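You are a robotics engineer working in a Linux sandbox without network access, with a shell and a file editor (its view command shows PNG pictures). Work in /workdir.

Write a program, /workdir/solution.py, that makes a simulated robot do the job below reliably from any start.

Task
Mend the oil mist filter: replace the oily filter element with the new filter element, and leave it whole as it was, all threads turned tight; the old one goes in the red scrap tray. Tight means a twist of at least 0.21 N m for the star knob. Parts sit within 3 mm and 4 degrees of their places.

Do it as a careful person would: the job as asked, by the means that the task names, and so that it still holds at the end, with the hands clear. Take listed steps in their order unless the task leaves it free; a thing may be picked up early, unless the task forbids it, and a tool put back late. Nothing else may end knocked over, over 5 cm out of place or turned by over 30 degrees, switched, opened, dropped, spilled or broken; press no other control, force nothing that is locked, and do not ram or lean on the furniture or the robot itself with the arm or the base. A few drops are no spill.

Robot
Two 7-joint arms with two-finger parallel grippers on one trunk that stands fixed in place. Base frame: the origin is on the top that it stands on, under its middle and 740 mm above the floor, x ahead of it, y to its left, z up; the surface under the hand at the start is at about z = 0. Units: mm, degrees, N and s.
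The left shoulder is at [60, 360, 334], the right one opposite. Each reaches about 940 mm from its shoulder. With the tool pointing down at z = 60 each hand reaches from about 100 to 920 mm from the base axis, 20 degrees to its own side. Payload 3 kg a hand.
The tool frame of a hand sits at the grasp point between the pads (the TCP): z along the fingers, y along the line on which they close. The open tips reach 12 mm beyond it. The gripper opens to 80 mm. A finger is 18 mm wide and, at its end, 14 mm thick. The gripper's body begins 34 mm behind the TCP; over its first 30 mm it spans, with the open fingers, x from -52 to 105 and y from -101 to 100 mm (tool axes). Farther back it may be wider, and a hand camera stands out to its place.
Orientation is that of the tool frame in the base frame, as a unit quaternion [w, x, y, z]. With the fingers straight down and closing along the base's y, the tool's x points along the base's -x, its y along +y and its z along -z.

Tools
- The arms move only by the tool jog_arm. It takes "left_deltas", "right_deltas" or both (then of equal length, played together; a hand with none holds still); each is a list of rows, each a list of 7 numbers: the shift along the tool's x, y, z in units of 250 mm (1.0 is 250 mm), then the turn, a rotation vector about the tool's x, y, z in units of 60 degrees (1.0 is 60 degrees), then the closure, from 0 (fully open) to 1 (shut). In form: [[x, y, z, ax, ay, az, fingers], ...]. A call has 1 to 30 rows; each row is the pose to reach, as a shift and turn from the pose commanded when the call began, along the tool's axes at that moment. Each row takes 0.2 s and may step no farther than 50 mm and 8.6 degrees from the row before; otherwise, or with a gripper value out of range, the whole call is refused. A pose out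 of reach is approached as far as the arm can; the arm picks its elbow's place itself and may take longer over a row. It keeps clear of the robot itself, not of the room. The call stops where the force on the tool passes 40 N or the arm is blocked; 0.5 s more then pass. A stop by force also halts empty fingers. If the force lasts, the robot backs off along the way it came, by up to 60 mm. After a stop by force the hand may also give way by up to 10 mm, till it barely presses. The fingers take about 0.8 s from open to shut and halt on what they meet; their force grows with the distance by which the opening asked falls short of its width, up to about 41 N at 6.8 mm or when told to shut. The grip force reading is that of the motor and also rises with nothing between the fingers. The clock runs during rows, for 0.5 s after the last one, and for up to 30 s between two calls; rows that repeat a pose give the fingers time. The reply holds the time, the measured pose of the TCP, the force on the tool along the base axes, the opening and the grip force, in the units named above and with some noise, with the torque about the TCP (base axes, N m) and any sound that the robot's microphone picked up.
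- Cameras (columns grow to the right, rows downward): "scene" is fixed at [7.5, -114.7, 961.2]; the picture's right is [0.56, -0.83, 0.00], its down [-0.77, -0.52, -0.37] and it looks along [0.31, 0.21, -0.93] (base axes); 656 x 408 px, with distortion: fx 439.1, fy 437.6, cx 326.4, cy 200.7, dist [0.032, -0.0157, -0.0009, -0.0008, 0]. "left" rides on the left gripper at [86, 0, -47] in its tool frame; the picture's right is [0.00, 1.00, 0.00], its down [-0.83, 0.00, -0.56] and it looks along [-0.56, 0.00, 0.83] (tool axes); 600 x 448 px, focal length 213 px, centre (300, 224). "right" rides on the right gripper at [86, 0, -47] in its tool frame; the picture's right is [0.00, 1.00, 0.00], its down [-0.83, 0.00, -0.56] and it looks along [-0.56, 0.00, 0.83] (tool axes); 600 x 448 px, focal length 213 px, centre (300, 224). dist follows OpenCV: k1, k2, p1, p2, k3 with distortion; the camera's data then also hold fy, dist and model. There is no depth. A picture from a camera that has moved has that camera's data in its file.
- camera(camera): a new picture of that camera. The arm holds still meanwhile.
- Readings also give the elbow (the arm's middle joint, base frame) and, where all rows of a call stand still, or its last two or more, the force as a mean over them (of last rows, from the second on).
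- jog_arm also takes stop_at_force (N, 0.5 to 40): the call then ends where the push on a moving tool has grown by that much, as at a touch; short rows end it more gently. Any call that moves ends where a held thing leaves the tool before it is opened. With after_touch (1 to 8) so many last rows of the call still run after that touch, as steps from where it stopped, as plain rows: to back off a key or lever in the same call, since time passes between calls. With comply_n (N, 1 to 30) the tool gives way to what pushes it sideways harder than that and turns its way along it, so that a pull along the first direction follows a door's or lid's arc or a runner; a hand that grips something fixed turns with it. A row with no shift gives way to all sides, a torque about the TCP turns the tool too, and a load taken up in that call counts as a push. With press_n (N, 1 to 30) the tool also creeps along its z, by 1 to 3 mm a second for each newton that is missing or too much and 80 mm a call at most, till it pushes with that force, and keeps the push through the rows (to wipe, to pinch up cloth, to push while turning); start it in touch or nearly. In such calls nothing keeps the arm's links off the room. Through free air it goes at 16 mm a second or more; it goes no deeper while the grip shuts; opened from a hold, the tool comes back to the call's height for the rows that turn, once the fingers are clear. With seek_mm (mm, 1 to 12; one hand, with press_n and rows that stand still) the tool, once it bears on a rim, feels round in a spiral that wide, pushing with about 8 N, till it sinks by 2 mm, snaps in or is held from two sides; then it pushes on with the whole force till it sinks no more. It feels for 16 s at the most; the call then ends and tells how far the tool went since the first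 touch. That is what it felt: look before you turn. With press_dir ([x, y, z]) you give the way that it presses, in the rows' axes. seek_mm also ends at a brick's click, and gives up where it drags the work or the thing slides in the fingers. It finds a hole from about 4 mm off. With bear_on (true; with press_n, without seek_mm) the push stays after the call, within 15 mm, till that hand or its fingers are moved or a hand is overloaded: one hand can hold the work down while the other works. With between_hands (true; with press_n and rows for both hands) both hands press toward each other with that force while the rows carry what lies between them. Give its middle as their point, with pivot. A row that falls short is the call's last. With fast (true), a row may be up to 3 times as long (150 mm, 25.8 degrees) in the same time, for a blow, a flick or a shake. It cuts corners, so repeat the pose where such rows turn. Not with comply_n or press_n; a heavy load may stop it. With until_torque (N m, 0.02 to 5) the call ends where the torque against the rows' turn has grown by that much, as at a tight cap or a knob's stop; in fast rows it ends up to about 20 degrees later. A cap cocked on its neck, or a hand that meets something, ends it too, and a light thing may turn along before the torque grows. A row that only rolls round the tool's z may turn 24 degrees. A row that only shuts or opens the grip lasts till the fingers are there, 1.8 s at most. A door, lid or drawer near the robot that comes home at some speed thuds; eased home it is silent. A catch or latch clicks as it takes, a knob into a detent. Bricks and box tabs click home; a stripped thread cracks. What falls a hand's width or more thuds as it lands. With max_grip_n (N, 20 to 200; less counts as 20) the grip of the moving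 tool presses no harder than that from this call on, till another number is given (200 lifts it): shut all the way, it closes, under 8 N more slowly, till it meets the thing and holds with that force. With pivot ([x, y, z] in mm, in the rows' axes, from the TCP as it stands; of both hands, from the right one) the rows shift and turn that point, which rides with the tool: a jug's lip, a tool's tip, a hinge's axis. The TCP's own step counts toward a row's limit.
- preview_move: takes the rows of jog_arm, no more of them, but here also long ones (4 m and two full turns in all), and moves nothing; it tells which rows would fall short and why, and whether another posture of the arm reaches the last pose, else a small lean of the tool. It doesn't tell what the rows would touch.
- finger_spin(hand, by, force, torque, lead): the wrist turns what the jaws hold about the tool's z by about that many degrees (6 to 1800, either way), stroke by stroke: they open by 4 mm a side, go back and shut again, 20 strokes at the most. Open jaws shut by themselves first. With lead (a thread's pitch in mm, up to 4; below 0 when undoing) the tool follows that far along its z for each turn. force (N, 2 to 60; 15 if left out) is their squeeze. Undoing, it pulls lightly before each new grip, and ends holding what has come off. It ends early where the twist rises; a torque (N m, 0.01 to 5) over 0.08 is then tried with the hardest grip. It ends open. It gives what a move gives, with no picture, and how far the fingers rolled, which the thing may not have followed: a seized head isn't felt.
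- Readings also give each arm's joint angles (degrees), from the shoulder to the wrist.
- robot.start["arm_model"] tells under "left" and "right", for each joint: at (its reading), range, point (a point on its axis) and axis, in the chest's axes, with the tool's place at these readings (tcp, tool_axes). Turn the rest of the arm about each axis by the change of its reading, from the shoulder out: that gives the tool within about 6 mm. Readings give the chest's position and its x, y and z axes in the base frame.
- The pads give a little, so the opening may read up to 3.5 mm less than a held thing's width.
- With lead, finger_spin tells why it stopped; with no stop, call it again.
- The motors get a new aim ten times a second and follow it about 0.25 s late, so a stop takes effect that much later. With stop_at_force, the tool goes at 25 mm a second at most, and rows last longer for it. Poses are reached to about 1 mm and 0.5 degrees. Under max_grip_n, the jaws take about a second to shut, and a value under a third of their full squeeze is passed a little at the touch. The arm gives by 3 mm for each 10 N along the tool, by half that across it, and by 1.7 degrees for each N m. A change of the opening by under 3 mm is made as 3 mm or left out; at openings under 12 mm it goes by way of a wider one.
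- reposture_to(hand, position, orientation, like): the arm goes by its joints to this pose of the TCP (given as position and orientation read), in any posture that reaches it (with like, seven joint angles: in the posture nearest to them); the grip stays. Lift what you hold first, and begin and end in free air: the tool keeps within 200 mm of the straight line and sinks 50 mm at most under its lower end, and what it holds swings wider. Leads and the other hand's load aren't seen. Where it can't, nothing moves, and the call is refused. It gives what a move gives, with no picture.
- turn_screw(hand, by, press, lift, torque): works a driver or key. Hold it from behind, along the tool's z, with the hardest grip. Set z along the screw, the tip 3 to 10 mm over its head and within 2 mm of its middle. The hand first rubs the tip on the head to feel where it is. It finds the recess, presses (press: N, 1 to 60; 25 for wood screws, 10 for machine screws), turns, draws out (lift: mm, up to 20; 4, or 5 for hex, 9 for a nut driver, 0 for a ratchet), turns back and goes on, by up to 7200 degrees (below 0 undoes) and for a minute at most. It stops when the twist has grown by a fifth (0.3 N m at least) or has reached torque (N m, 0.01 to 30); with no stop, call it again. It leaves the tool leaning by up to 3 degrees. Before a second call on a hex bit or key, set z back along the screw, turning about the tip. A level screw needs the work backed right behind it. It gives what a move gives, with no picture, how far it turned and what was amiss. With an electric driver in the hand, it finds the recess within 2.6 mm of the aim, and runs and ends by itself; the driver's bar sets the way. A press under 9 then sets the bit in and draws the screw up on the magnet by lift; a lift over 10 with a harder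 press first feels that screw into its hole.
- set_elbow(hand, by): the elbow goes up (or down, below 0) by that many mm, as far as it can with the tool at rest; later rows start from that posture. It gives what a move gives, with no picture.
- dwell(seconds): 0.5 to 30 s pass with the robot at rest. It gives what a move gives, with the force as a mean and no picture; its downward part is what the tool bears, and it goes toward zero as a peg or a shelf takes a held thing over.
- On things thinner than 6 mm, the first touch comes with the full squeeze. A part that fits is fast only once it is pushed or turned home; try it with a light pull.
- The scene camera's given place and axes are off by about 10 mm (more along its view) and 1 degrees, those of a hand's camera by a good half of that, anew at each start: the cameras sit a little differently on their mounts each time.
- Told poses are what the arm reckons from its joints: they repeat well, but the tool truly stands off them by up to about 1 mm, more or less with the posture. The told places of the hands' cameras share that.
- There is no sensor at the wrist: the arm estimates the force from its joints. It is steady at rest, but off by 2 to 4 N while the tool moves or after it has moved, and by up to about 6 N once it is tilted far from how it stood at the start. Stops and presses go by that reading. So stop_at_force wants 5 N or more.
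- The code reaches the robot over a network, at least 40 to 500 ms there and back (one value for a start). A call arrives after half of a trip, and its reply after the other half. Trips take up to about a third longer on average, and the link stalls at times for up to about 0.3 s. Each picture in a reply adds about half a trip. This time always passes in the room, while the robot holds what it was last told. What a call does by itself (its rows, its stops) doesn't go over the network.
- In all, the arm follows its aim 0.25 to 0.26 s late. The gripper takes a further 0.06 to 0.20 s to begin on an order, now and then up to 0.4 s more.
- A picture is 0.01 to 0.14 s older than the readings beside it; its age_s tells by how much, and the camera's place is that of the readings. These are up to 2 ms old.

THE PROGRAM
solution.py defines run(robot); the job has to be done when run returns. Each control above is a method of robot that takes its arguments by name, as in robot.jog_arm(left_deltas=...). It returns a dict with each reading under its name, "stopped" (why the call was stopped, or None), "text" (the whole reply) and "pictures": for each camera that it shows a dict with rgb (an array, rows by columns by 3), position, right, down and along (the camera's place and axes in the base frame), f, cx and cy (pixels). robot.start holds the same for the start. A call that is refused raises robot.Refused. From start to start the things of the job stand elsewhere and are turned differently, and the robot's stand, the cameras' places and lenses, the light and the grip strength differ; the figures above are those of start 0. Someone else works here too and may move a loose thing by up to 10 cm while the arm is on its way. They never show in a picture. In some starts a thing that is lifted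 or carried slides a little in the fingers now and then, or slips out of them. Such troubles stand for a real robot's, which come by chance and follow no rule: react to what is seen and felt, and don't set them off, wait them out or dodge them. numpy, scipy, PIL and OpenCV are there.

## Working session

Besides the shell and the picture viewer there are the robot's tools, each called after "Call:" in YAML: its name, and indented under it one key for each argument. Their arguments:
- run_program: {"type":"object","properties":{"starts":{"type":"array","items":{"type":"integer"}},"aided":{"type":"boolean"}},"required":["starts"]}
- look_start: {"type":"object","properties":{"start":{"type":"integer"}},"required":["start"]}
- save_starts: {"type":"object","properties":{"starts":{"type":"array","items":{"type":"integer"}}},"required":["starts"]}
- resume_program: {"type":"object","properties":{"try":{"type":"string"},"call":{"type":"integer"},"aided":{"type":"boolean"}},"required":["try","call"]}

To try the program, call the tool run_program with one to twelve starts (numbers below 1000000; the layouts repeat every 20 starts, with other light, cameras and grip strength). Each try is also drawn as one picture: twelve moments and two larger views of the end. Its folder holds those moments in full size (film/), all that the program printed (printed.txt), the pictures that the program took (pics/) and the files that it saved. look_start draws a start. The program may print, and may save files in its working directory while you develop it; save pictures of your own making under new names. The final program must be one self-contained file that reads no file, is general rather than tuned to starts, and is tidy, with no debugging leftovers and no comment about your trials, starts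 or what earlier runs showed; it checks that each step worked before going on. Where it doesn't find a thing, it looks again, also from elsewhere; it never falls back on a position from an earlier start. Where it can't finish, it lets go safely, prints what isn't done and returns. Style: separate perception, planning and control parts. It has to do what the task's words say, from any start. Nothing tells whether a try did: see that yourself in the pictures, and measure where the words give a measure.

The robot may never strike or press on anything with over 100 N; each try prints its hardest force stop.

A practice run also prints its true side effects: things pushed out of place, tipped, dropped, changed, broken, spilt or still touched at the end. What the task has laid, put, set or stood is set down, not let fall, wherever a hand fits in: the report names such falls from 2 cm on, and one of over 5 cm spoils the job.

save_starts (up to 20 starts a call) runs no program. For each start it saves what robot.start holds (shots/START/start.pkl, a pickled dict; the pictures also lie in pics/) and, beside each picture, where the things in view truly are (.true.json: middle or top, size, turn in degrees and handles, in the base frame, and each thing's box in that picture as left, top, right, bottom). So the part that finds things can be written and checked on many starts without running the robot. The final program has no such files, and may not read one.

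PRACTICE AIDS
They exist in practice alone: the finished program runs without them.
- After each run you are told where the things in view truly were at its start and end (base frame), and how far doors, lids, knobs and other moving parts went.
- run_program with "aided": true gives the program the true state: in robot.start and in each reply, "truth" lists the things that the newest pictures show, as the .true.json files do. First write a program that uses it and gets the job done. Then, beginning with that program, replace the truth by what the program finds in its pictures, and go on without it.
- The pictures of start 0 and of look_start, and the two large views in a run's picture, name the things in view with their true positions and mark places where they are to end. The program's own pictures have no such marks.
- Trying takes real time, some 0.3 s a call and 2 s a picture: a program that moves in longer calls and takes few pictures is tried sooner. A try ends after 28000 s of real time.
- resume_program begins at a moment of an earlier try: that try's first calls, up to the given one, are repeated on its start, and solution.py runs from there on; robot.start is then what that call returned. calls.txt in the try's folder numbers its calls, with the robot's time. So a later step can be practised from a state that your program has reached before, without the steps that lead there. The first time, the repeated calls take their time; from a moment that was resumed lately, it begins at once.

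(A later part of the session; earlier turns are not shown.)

```bash
cd /workdir; mkdir -p v; cat > mont.py <<'E'
import cv2,numpy as np,sys
def mont(files,out,cols=2,scale=1,crop=None):
    ims=[]
    for f in files:
        im=cv2.imread(f) if isinstance(f,str) else f
        if crop: im=im[crop[1]:crop[3],crop[0]:crop[2]]
        if scale!=1: im=cv2.resize(im,None,fx=scale,fy=scale,interpolation=cv2.INTER_CUBIC)
        ims.append(im)
    h=max(i.shape[0] for i in ims);w=max(i.shape[1] for i in ims)
    rows=(len(ims)+cols-1)//cols
    M=np.zeros((rows*h,cols*w,3),np.uint8)
    for k,i in enumerate(ims): M[k//cols*h:k//cols*h+i.shape[0],k%cols*w:k%cols*w+i.shape[1]]=i
    cv2.imwrite(out,M)
E
python3 -c "
from mont import *
mont([f'shots/{s}/pics/000_scene.png' for s in range(0,9)],'v/a.png',3)
mont([f'shots/{s}/pics/000_scene.png' for s in range(9,20)],'v/b.png',3)
import pickle
for s in range(20):
    d=pickle.load(open(f'shots/{s}/start.pkl','rb'))
    p=d['pictures']['scene']
    print(s,p['rgb'].shape,p['position'],p['f'],d['pictures']['left']['rgb'].shape,d['pictures']['left']['f'],d['pictures']['right']['f'],d['left_position'],d['right_position'],d['chest position'],d['left_orientation'], list(d['pictures']['left'].keys()) if s<1 else '')
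"
```

```text
0 (408, 656, 3) [   7.5 -114.7  961.2] 439.1 (448, 600, 3) 213.2 213.2 [452.4, 174.5, 377.8] [462.7, -145.7, 376.3] [0.0, 0.0, 334.1] [0.0, 0.0, 1.0, -0.001] ['position', 'right', 'down', 'along', 'f', 'cx', 'cy', 'age_s', 'rgb']
1 (408, 656, 3) [182.5 735.7 401.6] 523.1 (448, 600, 3) 213.2 213.2 [575.1, 9.9, 379.6] [464.5, -363.8, 365.7] [0.1, -0.1, 333.9] [0.0, 0.0, 1.0, 0.0] 
2 (408, 656, 3) [ -28.6  -47.1 1331.7] 550.0 (448, 600, 3) 213.2 213.2 [486.8, 249.3, 342.2] [522.1, -181.4, 373.2] [0.2, 0.2, 334.1] [0.0, 0.0, 1.0, 0.0] 
3 (408, 656, 3) [102.2 709.6 502.1] 502.7 (448, 600, 3) 213.2 213.2 [527.3, 189.5, 383.6] [501.6, -287.0, 332.7] [0.1, 0.1, 334.3] [-0.001, 0.0, 1.0, 0.0] 
4 (408, 656, 3) [107.5 764.  473.9] 480.7 (448, 600, 3) 213.2 213.2 [594.9, 259.2, 312.8] [562.3, -182.0, 365.4] [0.2, -0.0, 333.9] [0.0, 0.0, 1.0, 0.0] 
5 (408, 656, 3) [ -144.8 -1360.4   446.1] 550.0 (448, 600, 3) 213.2 213.2 [480.5, -68.8, 394.5] [417.3, -476.5, 396.0] [0.0, 0.0, 334.0] [0.0, -0.001, 1.0, 0.0] 
6 (408, 656, 3) [-378.8 -442.8  470.7] 513.2 (448, 600, 3) 213.2 213.2 [469.4, 501.8, 385.5] [485.0, -14.1, 415.1] [-0.0, -0.0, 334.0] [-0.001, -0.001, 1.0, 0.0] 
7 (408, 656, 3) [ 58.6 806.4 361.7] 550.0 (448, 600, 3) 213.2 213.2 [519.1, 319.4, 373.9] [564.1, -139.0, 327.0] [-0.1, -0.0, 334.2] [0.001, 0.0, 1.0, 0.0] 
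8 (408, 656, 3) [   29.3 -1195.6   496.6] 550.0 (448, 600, 3) 213.2 213.2 [553.1, 83.6, 334.8] [443.8, -289.3, 382.0] [0.0, -0.0, 334.0] [0.0, 0.0, 1.0, 0.0] 
9 (408, 656, 3) [-408.1 -336.4  348.4] 525.7 (448, 600, 3) 213.2 213.2 [454.5, 326.4, 315.2] [548.4, -38.0, 313.3] [-0.1, -0.0, 333.9] [0.001, -0.003, 1.0, 0.003] 
10 (408, 656, 3) [-97.3   9.8 874.6] 319.7 (448, 600, 3) 213.2 213.2 [469.0, 257.0, 411.5] [624.9, -182.1, 404.1] [-0.0, -0.0, 333.9] [0.0, 0.0, 1.0, 0.0] 
11 (408, 656, 3) [  37.5 -831.5  454.9] 535.5 (448, 600, 3) 213.2 213.2 [553.1, 307.4, 354.2] [597.6, -275.1, 382.0] [0.1, 0.1, 333.9] [0.0, 0.0, 1.0, 0.0] 
12 (408, 656, 3) [218.3 801.2 355.2] 512.8 (448, 600, 3) 213.2 213.2 [527.7, 183.7, 324.5] [559.8, -216.5, 354.5] [-0.0, -0.1, 334.0] [0.001, 0.001, 1.0, 0.0] 
13 (408, 656, 3) [ -73.5  115.6 1074.4] 363.1 (448, 600, 3) 213.2 213.2 [600.4, 352.3, 400.3] [584.4, -182.0, 387.2] [-0.0, 0.1, 334.0] [-0.001, -0.002, 1.0, 0.0] 
14 (408, 656, 3) [-108.1  287.8  908.9] 379.2 (448, 600, 3) 213.2 213.2 [545.7, 57.1, 351.0] [573.4, -360.0, 350.4] [0.1, -0.1, 334.1] [0.0, 0.0, 1.0, 0.0] 
15 (408, 656, 3) [  56.4 -654.1  537.4] 550.0 (448, 600, 3) 213.2 213.2 [452.0, 328.1, 335.6] [555.7, -67.6, 344.3] [0.1, -0.2, 333.9] [0.0, 0.0, 1.0, 0.0] 
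16 (408, 656, 3) [-409.8  383.6  355.8] 550.0 (448, 600, 3) 213.2 213.2 [593.2, 164.9, 340.1] [547.3, -350.8, 319.1] [0.1, -0.0, 334.3] [0.001, 0.0, 1.0, 0.0] 
17 (408, 656, 3) [  63.5  186.8 1005.4] 390.0 (448, 600, 3) 213.2 213.2 [466.9, 226.6, 400.5] [631.4, -232.0, 319.6] [0.3, -0.2, 334.2] [0.0, 0.0, 1.0, 0.0] 
18 (408, 656, 3) [-771.8  667.4  388.3] 550.0 (448, 600, 3) 213.2 213.2 [481.5, 60.1, 407.3] [482.3, -326.0, 339.2] [0.1, 0.1, 334.0] [0.001, 0.0, 1.0, 0.0] 
19 (408, 656, 3) [ -176.1 -1911.1   714.5] 550.0 (448, 600, 3) 213.2 213.2 [575.7, 374.7, 332.2] [479.8, -72.7, 386.0] [0.0, -0.0, 334.0] [0.0, 0.0, 1.0, 0.0] 
```

View /workdir/v/a.png

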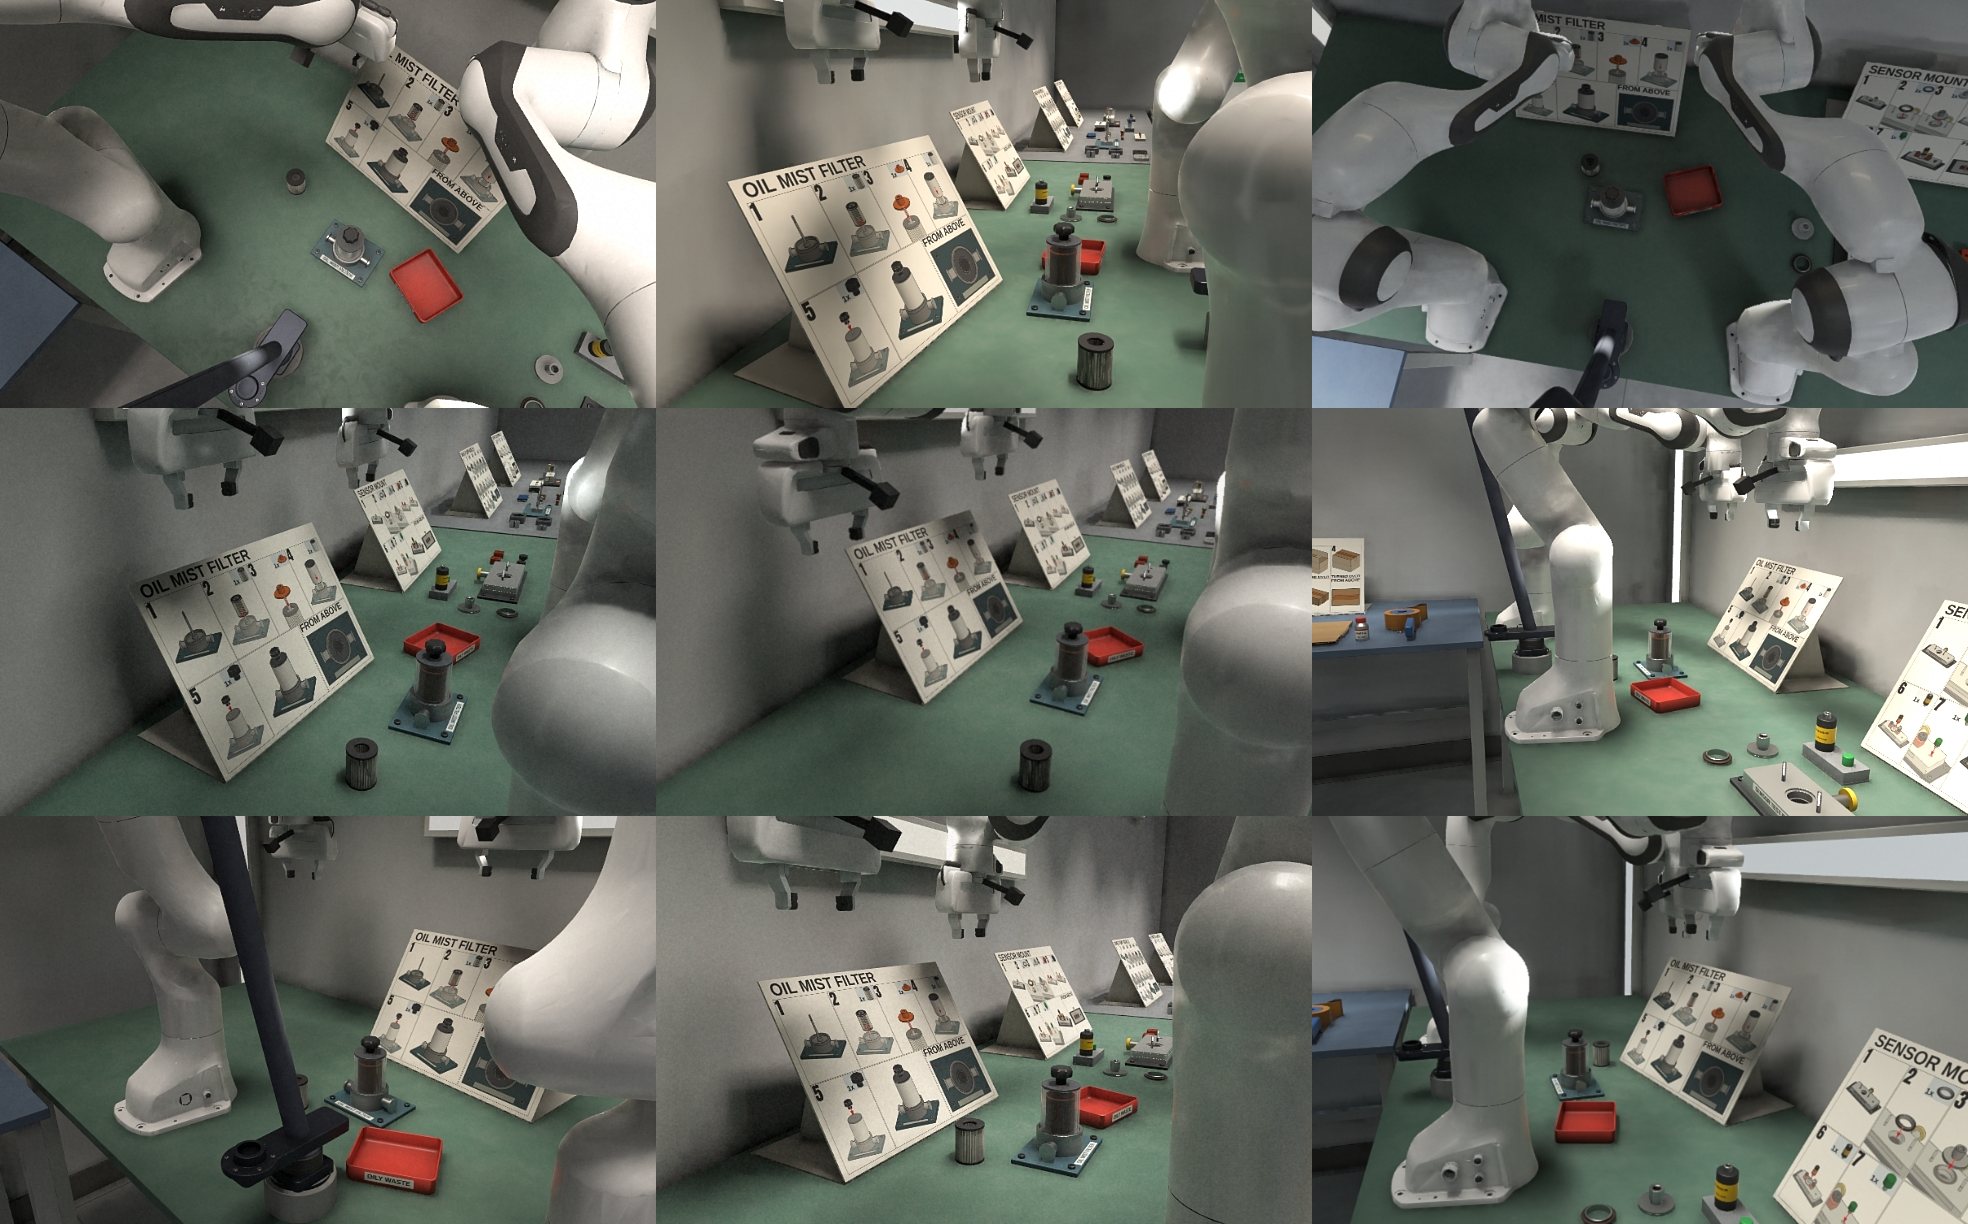

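View /workdir/v/b.png

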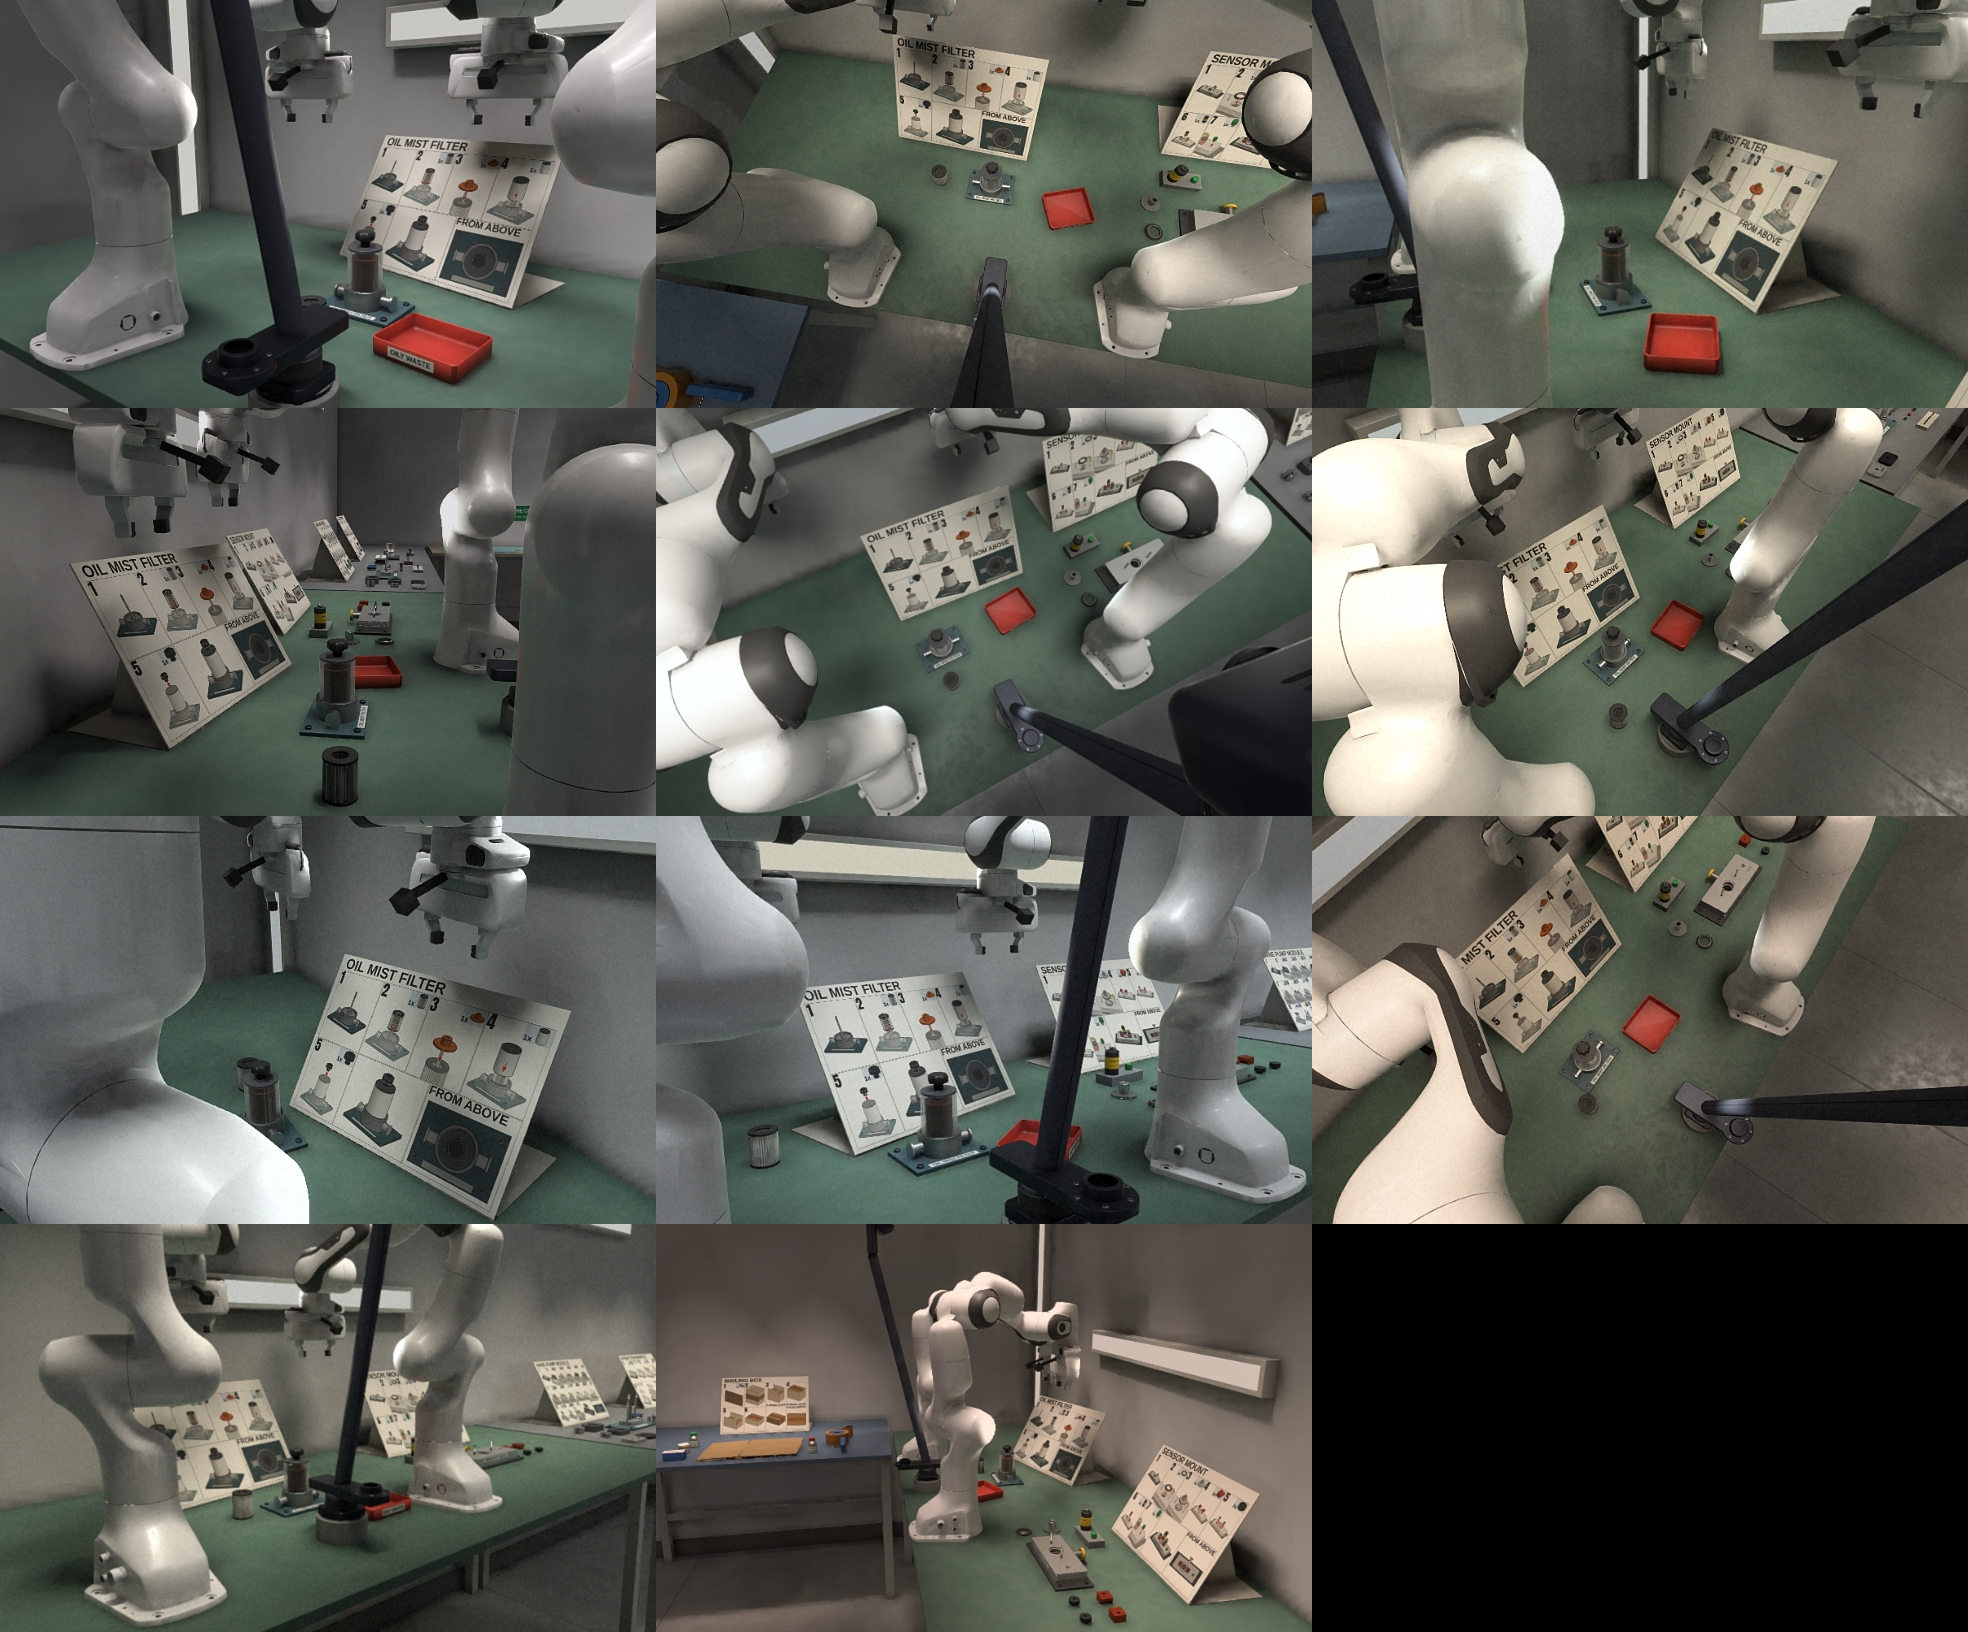

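```bash
cd /workdir; python3 -c "
from mont import *
a=cv2.imread('shots/15/pics/000_scene.png')[130:408,280:580]
b=cv2.imread('shots/7/pics/000_scene.png')[230:380,280:500]
c=cv2.imread('shots/1/pics/000_scene.png')[200:400,350:480]
mont([cv2.resize(a,None,fx=3.3,fy=3.3,interpolation=cv2.INTER_CUBIC),cv2.resize(b,None,fx=4.5,fy=4.5,interpolation=cv2.INTER_CUBIC)],'v/a.png',2)
mont([f'shots/{s}/pics/000_{h}.png' for s in range(1,7) for h in ('right','left')],'v/b.png',4,0.8)
"
```

```text
(no output)
```

View /workdir/v/a.png

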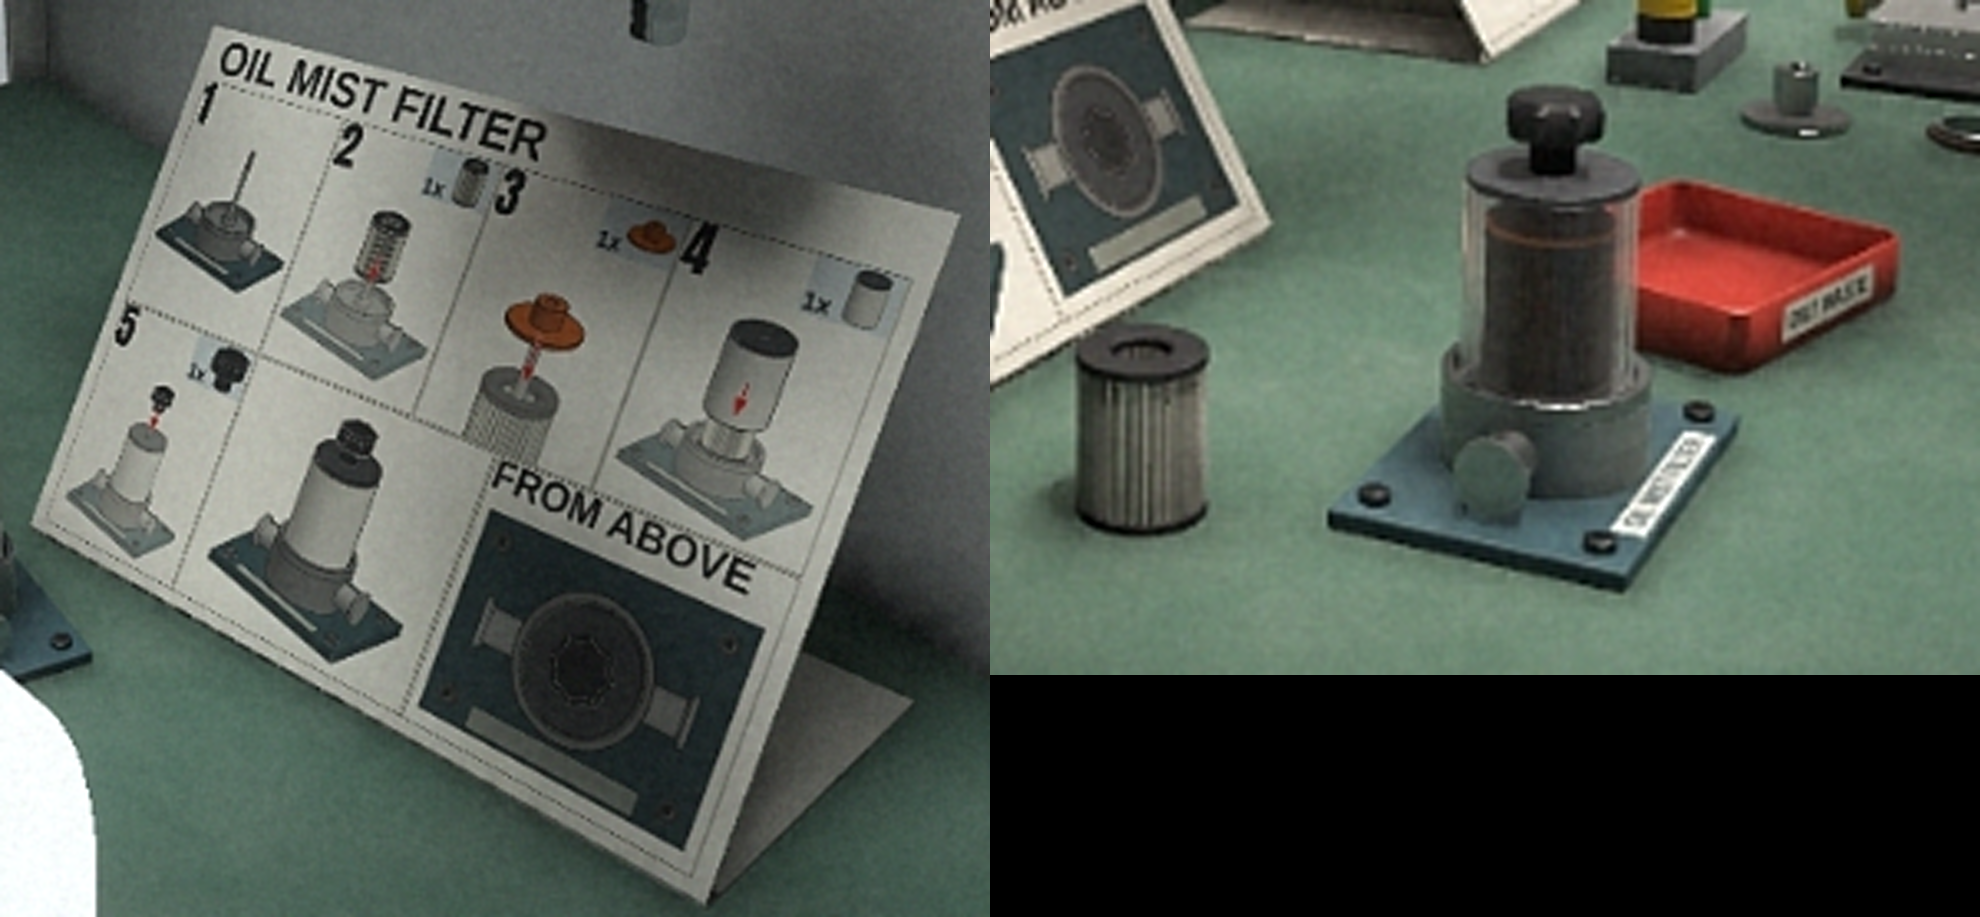

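View /workdir/v/b.png

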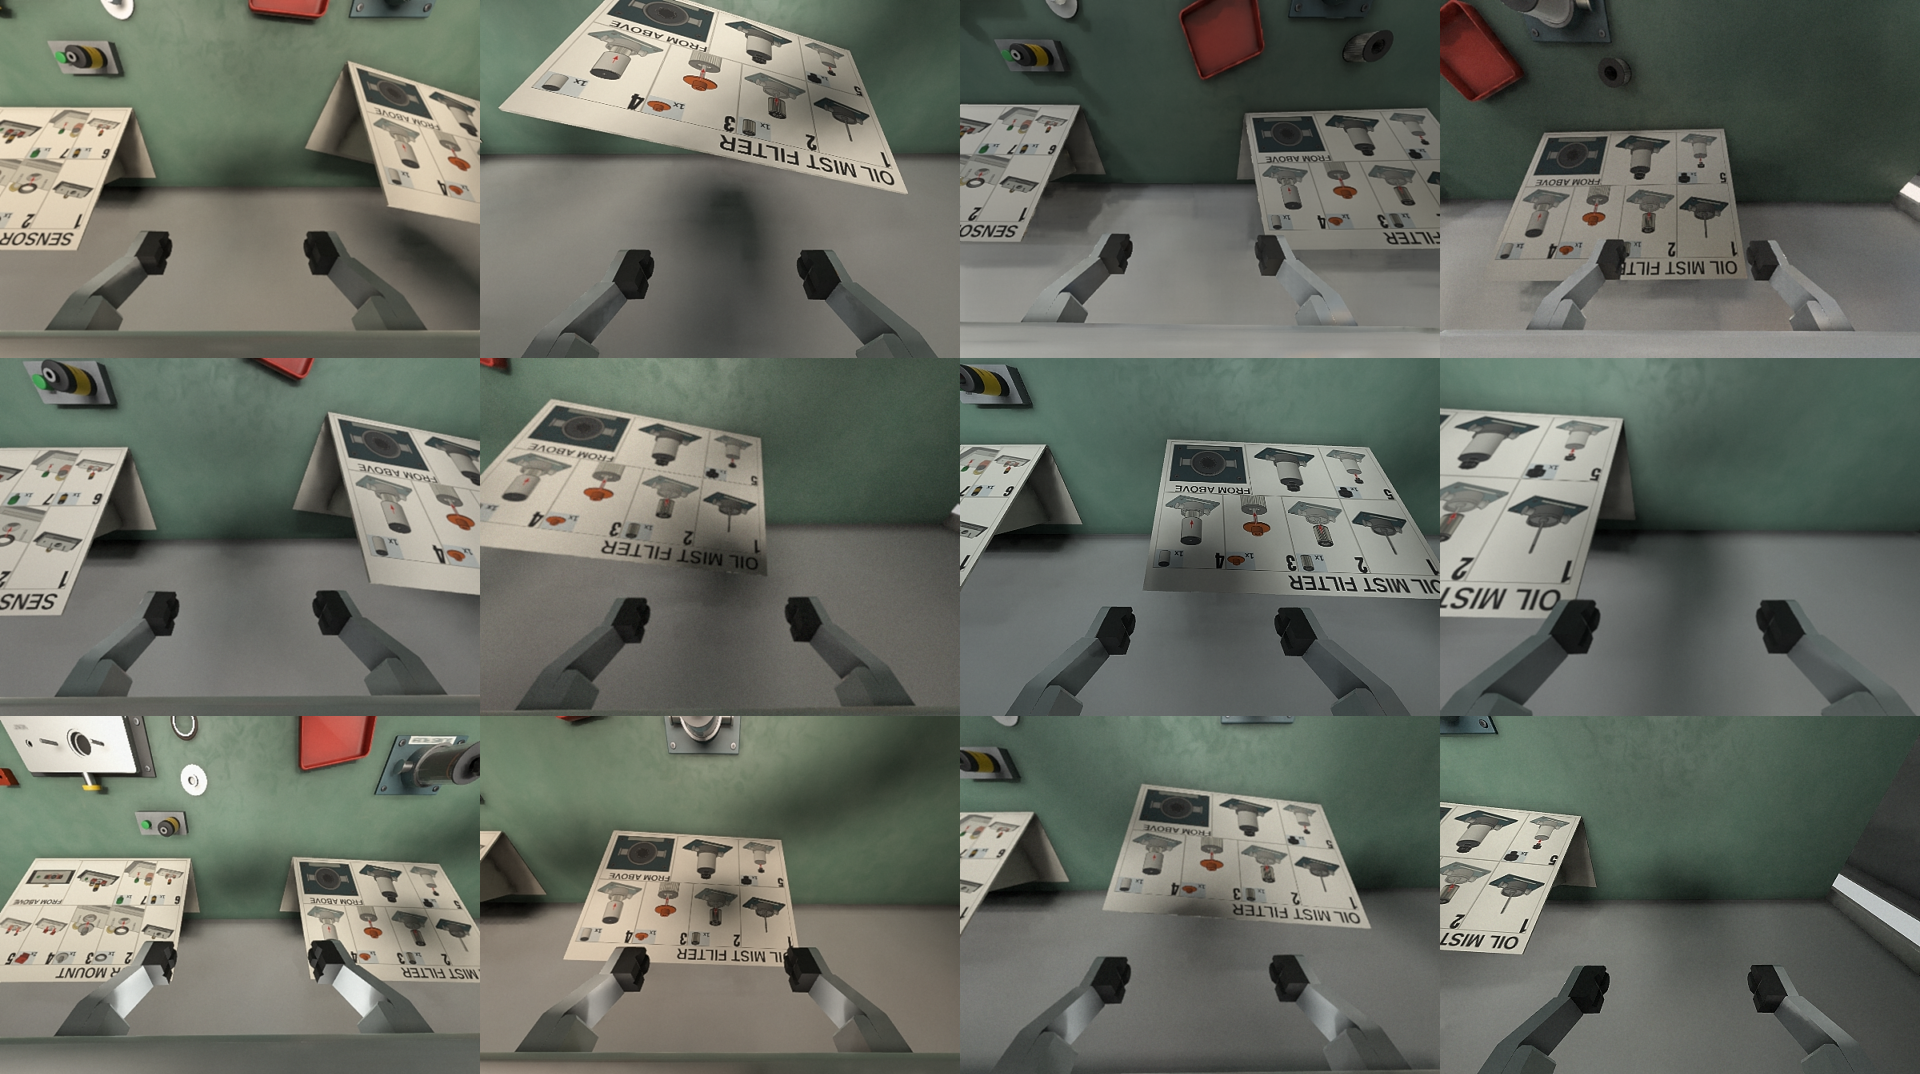

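```bash
cd /workdir; cat > lib0.py <<'E'
import numpy as np, cv2, pickle, json
from scipy.spatial.transform import Rotation as Rot
def quat_R(q): return Rot.from_quat([q[1],q[2],q[3],q[0]]).as_matrix()
DOWN=np.diag([-1.,1,-1])
def down(yaw=0,pitch=0):
    return Rot.from_euler('z',yaw,degrees=True).as_matrix()@DOWN@Rot.from_euler('y',pitch,degrees=True).as_matrix()
class Arm:
    def __init__(s,robot,hand):
        s.r=robot;s.h=hand;s.last=robot.start;s.grip=1-robot.start[hand+'_width']/80 if robot.start[hand+'_width']<78 else 0.;s.n=0
        if robot.start[hand+'_finger_force']>10: s.grip=1.
    def pose(s): return np.array(s.last[s.h+'_position']),quat_R(s.last[s.h+'_orientation'])
    def note(s,r,tag=''):
        s.last=r;h=s.h
        print(tag,'t',r['time_s'],'p',r[h+'_position'],'q',r[h+'_orientation'],'F',r[h+'_ft_force'],'M',r[h+'_moment'],'w',r[h+'_width'],'g',r[h+'_finger_force'],'J',r[h+'_joint angles'],'stop',r['stopped'],'pics',list(r.get('pictures',{})))
        ex=[l for l in r['text'].split('\n') if not l.startswith(('left_','right_','chest','time_s'))]
        if ex: print('    ',ex)
        return r
    def move(s,p,R=None,step=40,rstep=8,tag='move',hold=0,**kw):
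        p0,R0=s.pose()
        if R is None: R=R0
        d=R0.T@(np.array(p)-p0); w=Rot.from_matrix(R0.T@R).as_rotvec(degrees=True)
        n=max(1,int(np.ceil(max(np.linalg.norm(d)/step,np.linalg.norm(w)/rstep))))
        if n+hold>30:
            s.move((p0+np.array(p))/2,R0@Rot.from_rotvec(w/2,degrees=True).as_matrix(),step,rstep,tag,**kw)
            return s.move(p,R,step,rstep,tag,hold,**kw)
        rows=[[*(d*k/n/250),*(w*k/n/60),s.grip] for k in range(1,n+1)]
        rows+=[rows[-1]]*hold
        return s.note(s.r.jog_arm(**{s.h+'_deltas':[[float(x) for x in r] for r in rows]},**kw),tag)
    def fingers(s,w,**kw):
        s.grip=float(np.clip(1-w/80,0,1))
        return s.note(s.r.jog_arm(**{s.h+'_deltas':[[0,0,0,0,0,0,s.grip]]*2},**kw),'fingers')
    def look(s,name,cam=None):
        cam=cam or s.h
        r=s.r.camera(camera=cam)
        pic=r['pictures'][cam]
        cv2.imwrite(f'my_{name}.png',pic['rgb'][...,::-1])
        pickle.dump(r,open(f'my_{name}.pkl','wb'))
        return r
def truth(r):
    t=r.get('truth')
    if isinstance(t,dict): t=t.get('things',t)
    return t
E
cat > e1.py <<'E'
def run(robot):
    print(robot.start.get('truth'))
    print([m for m in dir(robot) if not m.startswith('_')])
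    a=Arm(robot,'right'); b=Arm(robot,'left')
    c=np.array([260.,0,0])
    b.move([300,330,380],down())
    a.last=b.last
    a.move([300,-50,350],down())
    r=a.look('a');print(r.keys(),r.get('truth'))
    a.move([290,0,250],down());a.look('b')
    a.move([260,0,170],down());a.look('c')
    a.move([260,0,170],down(45));a.look('d')
    a.move([260,0,170],down(90));a.look('e')
    a.move([260,0,170],down(0));
    a.move([260,0,170],down(-45));a.look('f')
    a.move([260,0,170],down(-90));a.look('g')
    a.move([260,0,170],down(0));
    a.move([260,0,128],down(0));a.look('h')
    a.move([260,0,128],down(0));
    a.fingers(0);a.look('i')
    a.fingers(80)
    a.move([260,0,200],down(0));
E
cat lib0.py e1.py > solution.py
```

```text
(no output)
```

Call:
run_program:
  starts: [0]
  aided: true

```text
start 0: the program ran to its end; ended at 27 s after 24 calls; force stops 0; side effects: none; picture: runs/002_start0/film.png
truly, at the start (base frame, mm): new filter element middle [329.0, 192.0, 28.0], turned 135.0 degrees; filter dome middle [260.0, 0.0, 72.0], turned -90.0 degrees; star knob middle [260.0, 0.0, 122.0], turned -90.0 degrees; oily filter element middle [260.0, 0.0, 62.0], turned -90.0 degrees; tray top [291.0, -182.0, 4.0], turned -116.0 degrees; filter leaflet middle [529.0, -18.0, 133.0], turned -100.0 degrees; red scrap tray middle [291.0, -182.0, 14.0], turned -116.0 degrees
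truly, at the end (base frame, mm): new filter element middle [329.0, 192.0, 28.0], turned 135.0 degrees; filter dome middle [260.0, 0.0, 72.0], turned -90.0 degrees; star knob middle [260.0, 0.0, 122.0], turned -90.0 degrees; oily filter element middle [260.0, 0.0, 62.0], turned -90.0 degrees; tray top [291.0, -182.0, 4.0], turned -116.0 degrees; red scrap tray middle [291.0, -182.0, 14.0], turned -116.0 degrees; filter leaflet middle [529.0, -18.0, 133.0], turned -100.0 degrees
0.5, 2.4, -0.7] M [-0.22, 0.19, 0.09] w 79.9 g 0.1 J [35.4, -6.7, 26.4, 153.7, 5.3, 32.3, -32.9] stop None pics []
     ["right joints allow a turn about the tool's z of: [190.0, -180.0]"]
move t 12.9 p [260.2, -0.2, 170.0] q [-0.003, 0.002, 1.0, 0.0] F [3.0, -0.7, 1.6] M [0.04, 0.37, 0.04] w 79.9 g 0.1 J [27.7, -7.3, 34.4, 153.5, 8.1, 32.9, 55.3] stop None pics []
     ["right joints allow a turn about the tool's z of: [100.0, -270.0]"]
move t 14.7 p [260.1, -0.1, 169.9] q [0.003, 0.385, 0.923, 0.0] F [0.9, 2.3, 0.0] M [-0.17, 0.2, 0.03] w 79.9 g 0.2 J [23.1, -7.7, 39.2, 153.6, 8.4, 32.7, 100.3] stop None pics []
     ["right joints allow a turn about the tool's z of: [20.0, -310.0]"]
move t 16.5 p [259.6, 0.1, 170.7] q [-0.001, 0.707, 0.707, -0.001] F [0.3, 0.7, 0.9] M [-0.16, 0.03, -0.13] w 79.9 g 0.1 J [-15.7, -29.7, 81.6, 150.6, 45.1, 43.9, 118.7] stop None pics []
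     ["right joints allow a turn about the tool's z of: [10.0, -350.0]"]
move t 19.6 p [260.4, -0.0, 169.6] q [0.0, -0.005, 1.0, 0.0] F [0.4, 1.5, 0.7] M [-0.23, 0.08, 0.01] w 79.9 g 0.1 J [-4.8, -15.1, 69.2, 152.7, 24.9, 35.3, 42.5] stop None pics []
     ["right joints allow a turn about the tool's z of: [100.0, -260.0]"]
move t 20.9 p [259.2, 0.3, 128.1] q [0.001, 0.004, 1.0, -0.001] F [0.0, 0.1, 0.0] M [-0.12, -0.07, 0.03] w 79.9 g 0.0 J [-38.8, -4.9, 102.0, 154.0, 11.1, 25.4, 53.6] stop None pics []
     ["right joints allow a turn about the tool's z of: [100.0, -260.0]"]
move t 21.8 p [260.7, -0.1, 128.1] q [-0.002, 0.0, 1.0, 0.003] F [0.7, 0.6, 0.4] M [-0.22, 0.03, 0.14] w 79.9 g 0.0 J [-39.8, -4.7, 102.6, 154.1, 11.8, 25.1, 52.3] stop None pics []
     ["right joints allow a turn about the tool's z of: [100.0, -260.0]"]
fingers t 23.5 p [260.5, -0.0, 128.0] q [-0.002, 0.0, 1.0, 0.003] F [0.7, 0.7, 0.2] M [-0.16, 0.3, -0.02] w 32.1 g 41.0 J [-39.8, -4.9, 102.8, 154.0, 11.9, 25.2, 52.2] stop None pics []
     ["right joints allow a turn about the tool's z of: [100.0, -260.0]"]
fingers t 25.4 p [260.4, -0.1, 127.8] q [-0.002, 0.0, 1.0, 0.003] F [1.1, -0.1, 0.7] M [-0.02, 0.08, 0.02] w 79.9 g 0.0 J [-39.8, -4.9, 102.9, 154.1, 12.0, 25.2, 52.2] stop None pics []
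     ["right joints allow a turn about the tool's z of: [100.0, -260.0]"]
move t 26.7 p [260.1, 0.1, 200.2] q [0.001, -0.002, 1.0, 0.0] F [-0.7, -0.5, 0.4] M [0.17, 0.09, -0.01] w 79.9 g 0.0 J [-65.3, 18.0, 123.8, 151.9, -23.3, 40.6, 77.7] stop None pics []
     ["right joints allow a turn about the tool's z of: [50.0, -320.0]"]
```

```bash
cd /workdir; ls -R runs/002_start0 | head -60; head -c 5000 runs/002_start0/printed.txt; cat runs/002_start0/calls.txt | cut -c1-150 | head; python3 -c "
from mont import *
mont([f'runs/002_start0/my_{n}.png' for n in 'abcdefghi'],'v/a.png',3)"
```

```text
runs/002_start0:
calls.txt
film
film.png
my_a.pkl
my_a.png
my_b.pkl
my_b.png
my_c.pkl
my_c.png
my_d.pkl
my_d.png
my_e.pkl
my_e.png
my_f.pkl
my_f.png
my_g.pkl
my_g.png
my_h.pkl
my_h.png
my_i.pkl
my_i.png
pics
printed.txt
solution.py

runs/002_start0/film:
00_0s.png
01_0s.png
02_6s.png
03_6s.png
04_13s.png
05_13s.png
06_20s.png
07_20s.png
08_25s.png
09_25s.png
10_27s.png
11_27s.png

runs/002_start0/pics:
000_left.json
000_left.png
000_right.json
000_right.png
000_scene.json
000_scene.png
003_right.json
003_right.png
005_right.json
005_right.png
008_right.json
008_right.png
010_right.json
010_right.png
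012_right.json
012_right.png
016_right.json
016_right.png
018_right.json
[{'name': 'new filter element', 'centre': [329.0, 192.0, 28.0], 'size': [44.0, 44.0, 56.0], 'yaw': 135.0, 'tilt': 0, 'foot_top_z': [0.0, 56.0]}, {'name': 'filter dome', 'centre': [260.0, 0.0, 72.0], 'size': [58.0, 58.0, 76.0], 'yaw': -90.0, 'tilt': 0, 'foot_top_z': [34.0, 110.0]}, {'name': 'star knob', 'centre': [260.0, 0.0, 122.0], 'size': [33.0, 33.0, 26.0], 'yaw': -90.0, 'tilt': 0, 'foot_top_z': [109.0, 135.0]}, {'name': 'oily filter element', 'centre': [260.0, 0.0, 62.0], 'size': [44.0, 44.0, 56.0], 'yaw': -90.0, 'tilt': 0, 'foot_top_z': [34.0, 90.0]}, {'name': 'tray', 'top': [291.0, -182.0, 4.0], 'size': [124.0, 104.0], 'yaw': -116.0}, {'name': 'filter leaflet', 'centre': [529.0, -18.0, 133.0], 'size': [420.0, 193.0, 265.0], 'yaw': -100.0, 'tilt': 0, 'foot_top_z': [0.0, 265.0]}, {'name': 'red scrap tray', 'centre': [291.0, -182.0, 14.0], 'size': [130.0, 110.0, 28.0], 'yaw': -116.0, 'tilt': 0, 'foot_top_z': [0.0, 28.0]}]
['Refused', 'start']
move t 1.9 p [300.0, 329.9, 379.6] q [0.001, 0.001, 1.0, -0.002] F [-0.3, -3.1, 0.3] M [0.41, 0.07, 0.08] w 79.9 g 0.1 J [11.9, -61.6, -3.6, 159.3, -3.0, 82.1, 10.5] stop None pics []
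     ["left joints allow a turn about the tool's z of: [270.0, -150.0]"]
move t 3.5 p [299.8, -50.5, 349.9] q [0.002, 0.001, 1.0, -0.001] F [1.8, 0.0, 2.2] M [0.19, 0.25, -0.01] w 79.9 g 0.0 J [27.8, -30.8, 22.1, 144.2, 12.1, 65.1, 42.1] stop None pics []
     ["right joints allow a turn about the tool's z of: [110.0, -320.0]"]
dict_keys(['stopped', 'text', 'taken', 'truth', 'pictures']) [{'name': 'new filter element', 'centre': [329.0, 192.0, 28.0], 'size': [44.0, 44.0, 56.0], 'yaw': 135.0, 'tilt': 0, 'foot_top_z': [0.0, 56.0]}, {'name': 'filter dome', 'centre': [260.0, 0.0, 72.0], 'size': [58.0, 58.0, 76.0], 'yaw': -90.0, 'tilt': 0, 'foot_top_z': [34.0, 110.0]}, {'name': 'star knob', 'centre': [260.0, 0.0, 122.0], 'size': [33.0, 33.0, 26.0], 'yaw': -90.0, 'tilt': 0, 'foot_top_z': [109.0, 135.0]}, {'name': 'oily filter element', 'centre': [260.0, 0.0, 62.0], 'size': [44.0, 44.0, 56.0], 'yaw': -90.0, 'tilt': 0, 'foot_top_z': [34.0, 90.0]}, {'name': 'tray', 'top': [291.0, -182.0, 4.0], 'size': [124.0, 104.0], 'yaw': -116.0}, {'name': 'filter leaflet', 'centre': [529.0, -18.0, 133.0], 'size': [420.0, 193.0, 265.0], 'yaw': -100.0, 'tilt': 0, 'foot_top_z': [0.0, 265.0]}, {'name': 'red scrap tray', 'centre': [291.0, -182.0, 14.0], 'size': [130.0, 110.0, 28.0], 'yaw': -116.0, 'tilt': 0, 'foot_top_z': [0.0, 28.0]}]
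move t 4.9 p [289.5, 1.0, 250.2] q [-0.003, 0.0, 1.0, 0.001] F [0.5, 0.6, 0.3] M [-0.02, -0.03, 0.08] w 79.9 g 0.0 J [27.5, -16.0, 30.2, 147.0, 11.3, 47.5, 49.0] stop None pics []
     ["right joints allow a turn about the tool's z of: [100.0, -270.0]"]
move t 6.2 p [260.2, -0.5, 169.6] q [0.0, 0.0, 1.0, -0.002] F [4.0, 2.3, 0.8] M [-0.22, 0.45, -0.09] w 79.9 g 0.0 J [27.2, -7.3, 34.8, 153.6, 7.6, 32.8, 55.4] stop None pics []
     ["right joints allow a turn about the tool's z of: [100.0, -270.0]"]
move t 8.0 p [260.1, -0.2, 170.7] q [0.002, -0.385, 0.923, 0.002] F [-0.2, 2.1, 0.4] M [-0.29, -0.17, 0.1] w 79.9 g 0.1 J [31.6, -7.3, 30.4, 153.9, 6.9, 32.2, 10.6] stop None pics []
     ["right joints allow a turn about the tool's z of: [110.0, -220.0]"]
move t 9.9 p [260.3, 0.2, 169.6] q [-0.001, 0.708, -0.706, 0.001] F [0.5, 2.4, -0.7] M [-0.22, 0.19, 0.09] w 79.9 g 0.1 J [35.4, -6.7, 26.4, 153.7, 5.3, 32.3, -32.9] stop None pics []
     ["right joints allow a turn about the tool's z of: [190.0, -180.0]"]
move t 12.9 p [260.2, -0.2, 170.0] q [-0.003, 0.002, 1.0, 0.0] F [3.0, -0.7, 1.6] M [0.04, 0.37, 0.04] w 79.9 g 0.1 J [27.7, -7.3, 34.4, 153.5, 8.1, 32.9, 55.3] stop None pics []
     ["right joints allow a turn about the tool's z of: [100.0, -270.0]"]
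move t 14.7 p [260.1, -0.1, 169.9] q [0.003, 0.385, 0.923, 0.0] F [0.9, 2.3, 0.0] M [-0.17, 0.2, 0.03] w 79.9 g 0.2 J [23.1, -7.7, 39.2, 153.6, 8.4, 32.7, 100.3] stop None pics []
     ["right joints allow a turn about the tool's z of: [20.0, -310.0]"]
move t 16.5 p [259.6, 0.1, 170.7] q [-0.001, 0.707, 0.707, -0.001] F [0.3, 0.7, 0.9] M [-0.16, 0.03, -0.13] w 79.9 g 0.1 J [-15.7, -29.7, 81.6, 150.6, 45.1, 43.9, 118.7] stop None pics []
     ["right joints allow a turn about the tool's z of: [10.0, -350.0]"]
move t 19.6 p [260.4, -0.0, 169.6] q [0.0, -0.005, 1.0, 0.0] F [0.4, 1.5, 0.7] M [-0.23, 0.08, 0.01] w 79.9 g 0.1 J [-4.8, -15.1, 69.2, 152.7, 24.9, 35.3, 42.5] stop None pics []
     ["right joints allow a turn about the tool's z of: [100.0, -260.0]"]
move t 20.9 p [259.2, 0.3, 128.1] q [0.001, 0.004, 1.0, -0.001] F [0.0, 0.1, 0.0] M [-0.12, -0.07, 0.03] w 79.9 g 0.0 J [-38.8, -4.9, 102.0, 154.0, 11.1, 25.4, 53.6] stop None pics []
     ["right joints allow a turn about the tool's z of: [100.0, -260.0]"]
move t 21.8 p [260.7, -0.1, 128.1] q [-0.002, 0.0, 1.0, 0.003] F [0.7, 0.6, 0.4] M [-0.22, 0.03, 0.14] w 79.9 g 0.0 J [-39.8, -4.7, 102.6, 154.1, 11.8, 25.1, 52.3] stop None pics []
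     ["right joints allow a turn about the too1 1.9 s jog_arm
2 3.5 s jog_arm
3 3.5 s camera
4 4.9 s jog_arm
5 5.0 s camera
6 6.2 s jog_arm
7 6.2 s camera
8 8.0 s jog_arm
9 8.1 s camera
10 9.9 s jog_arm
```

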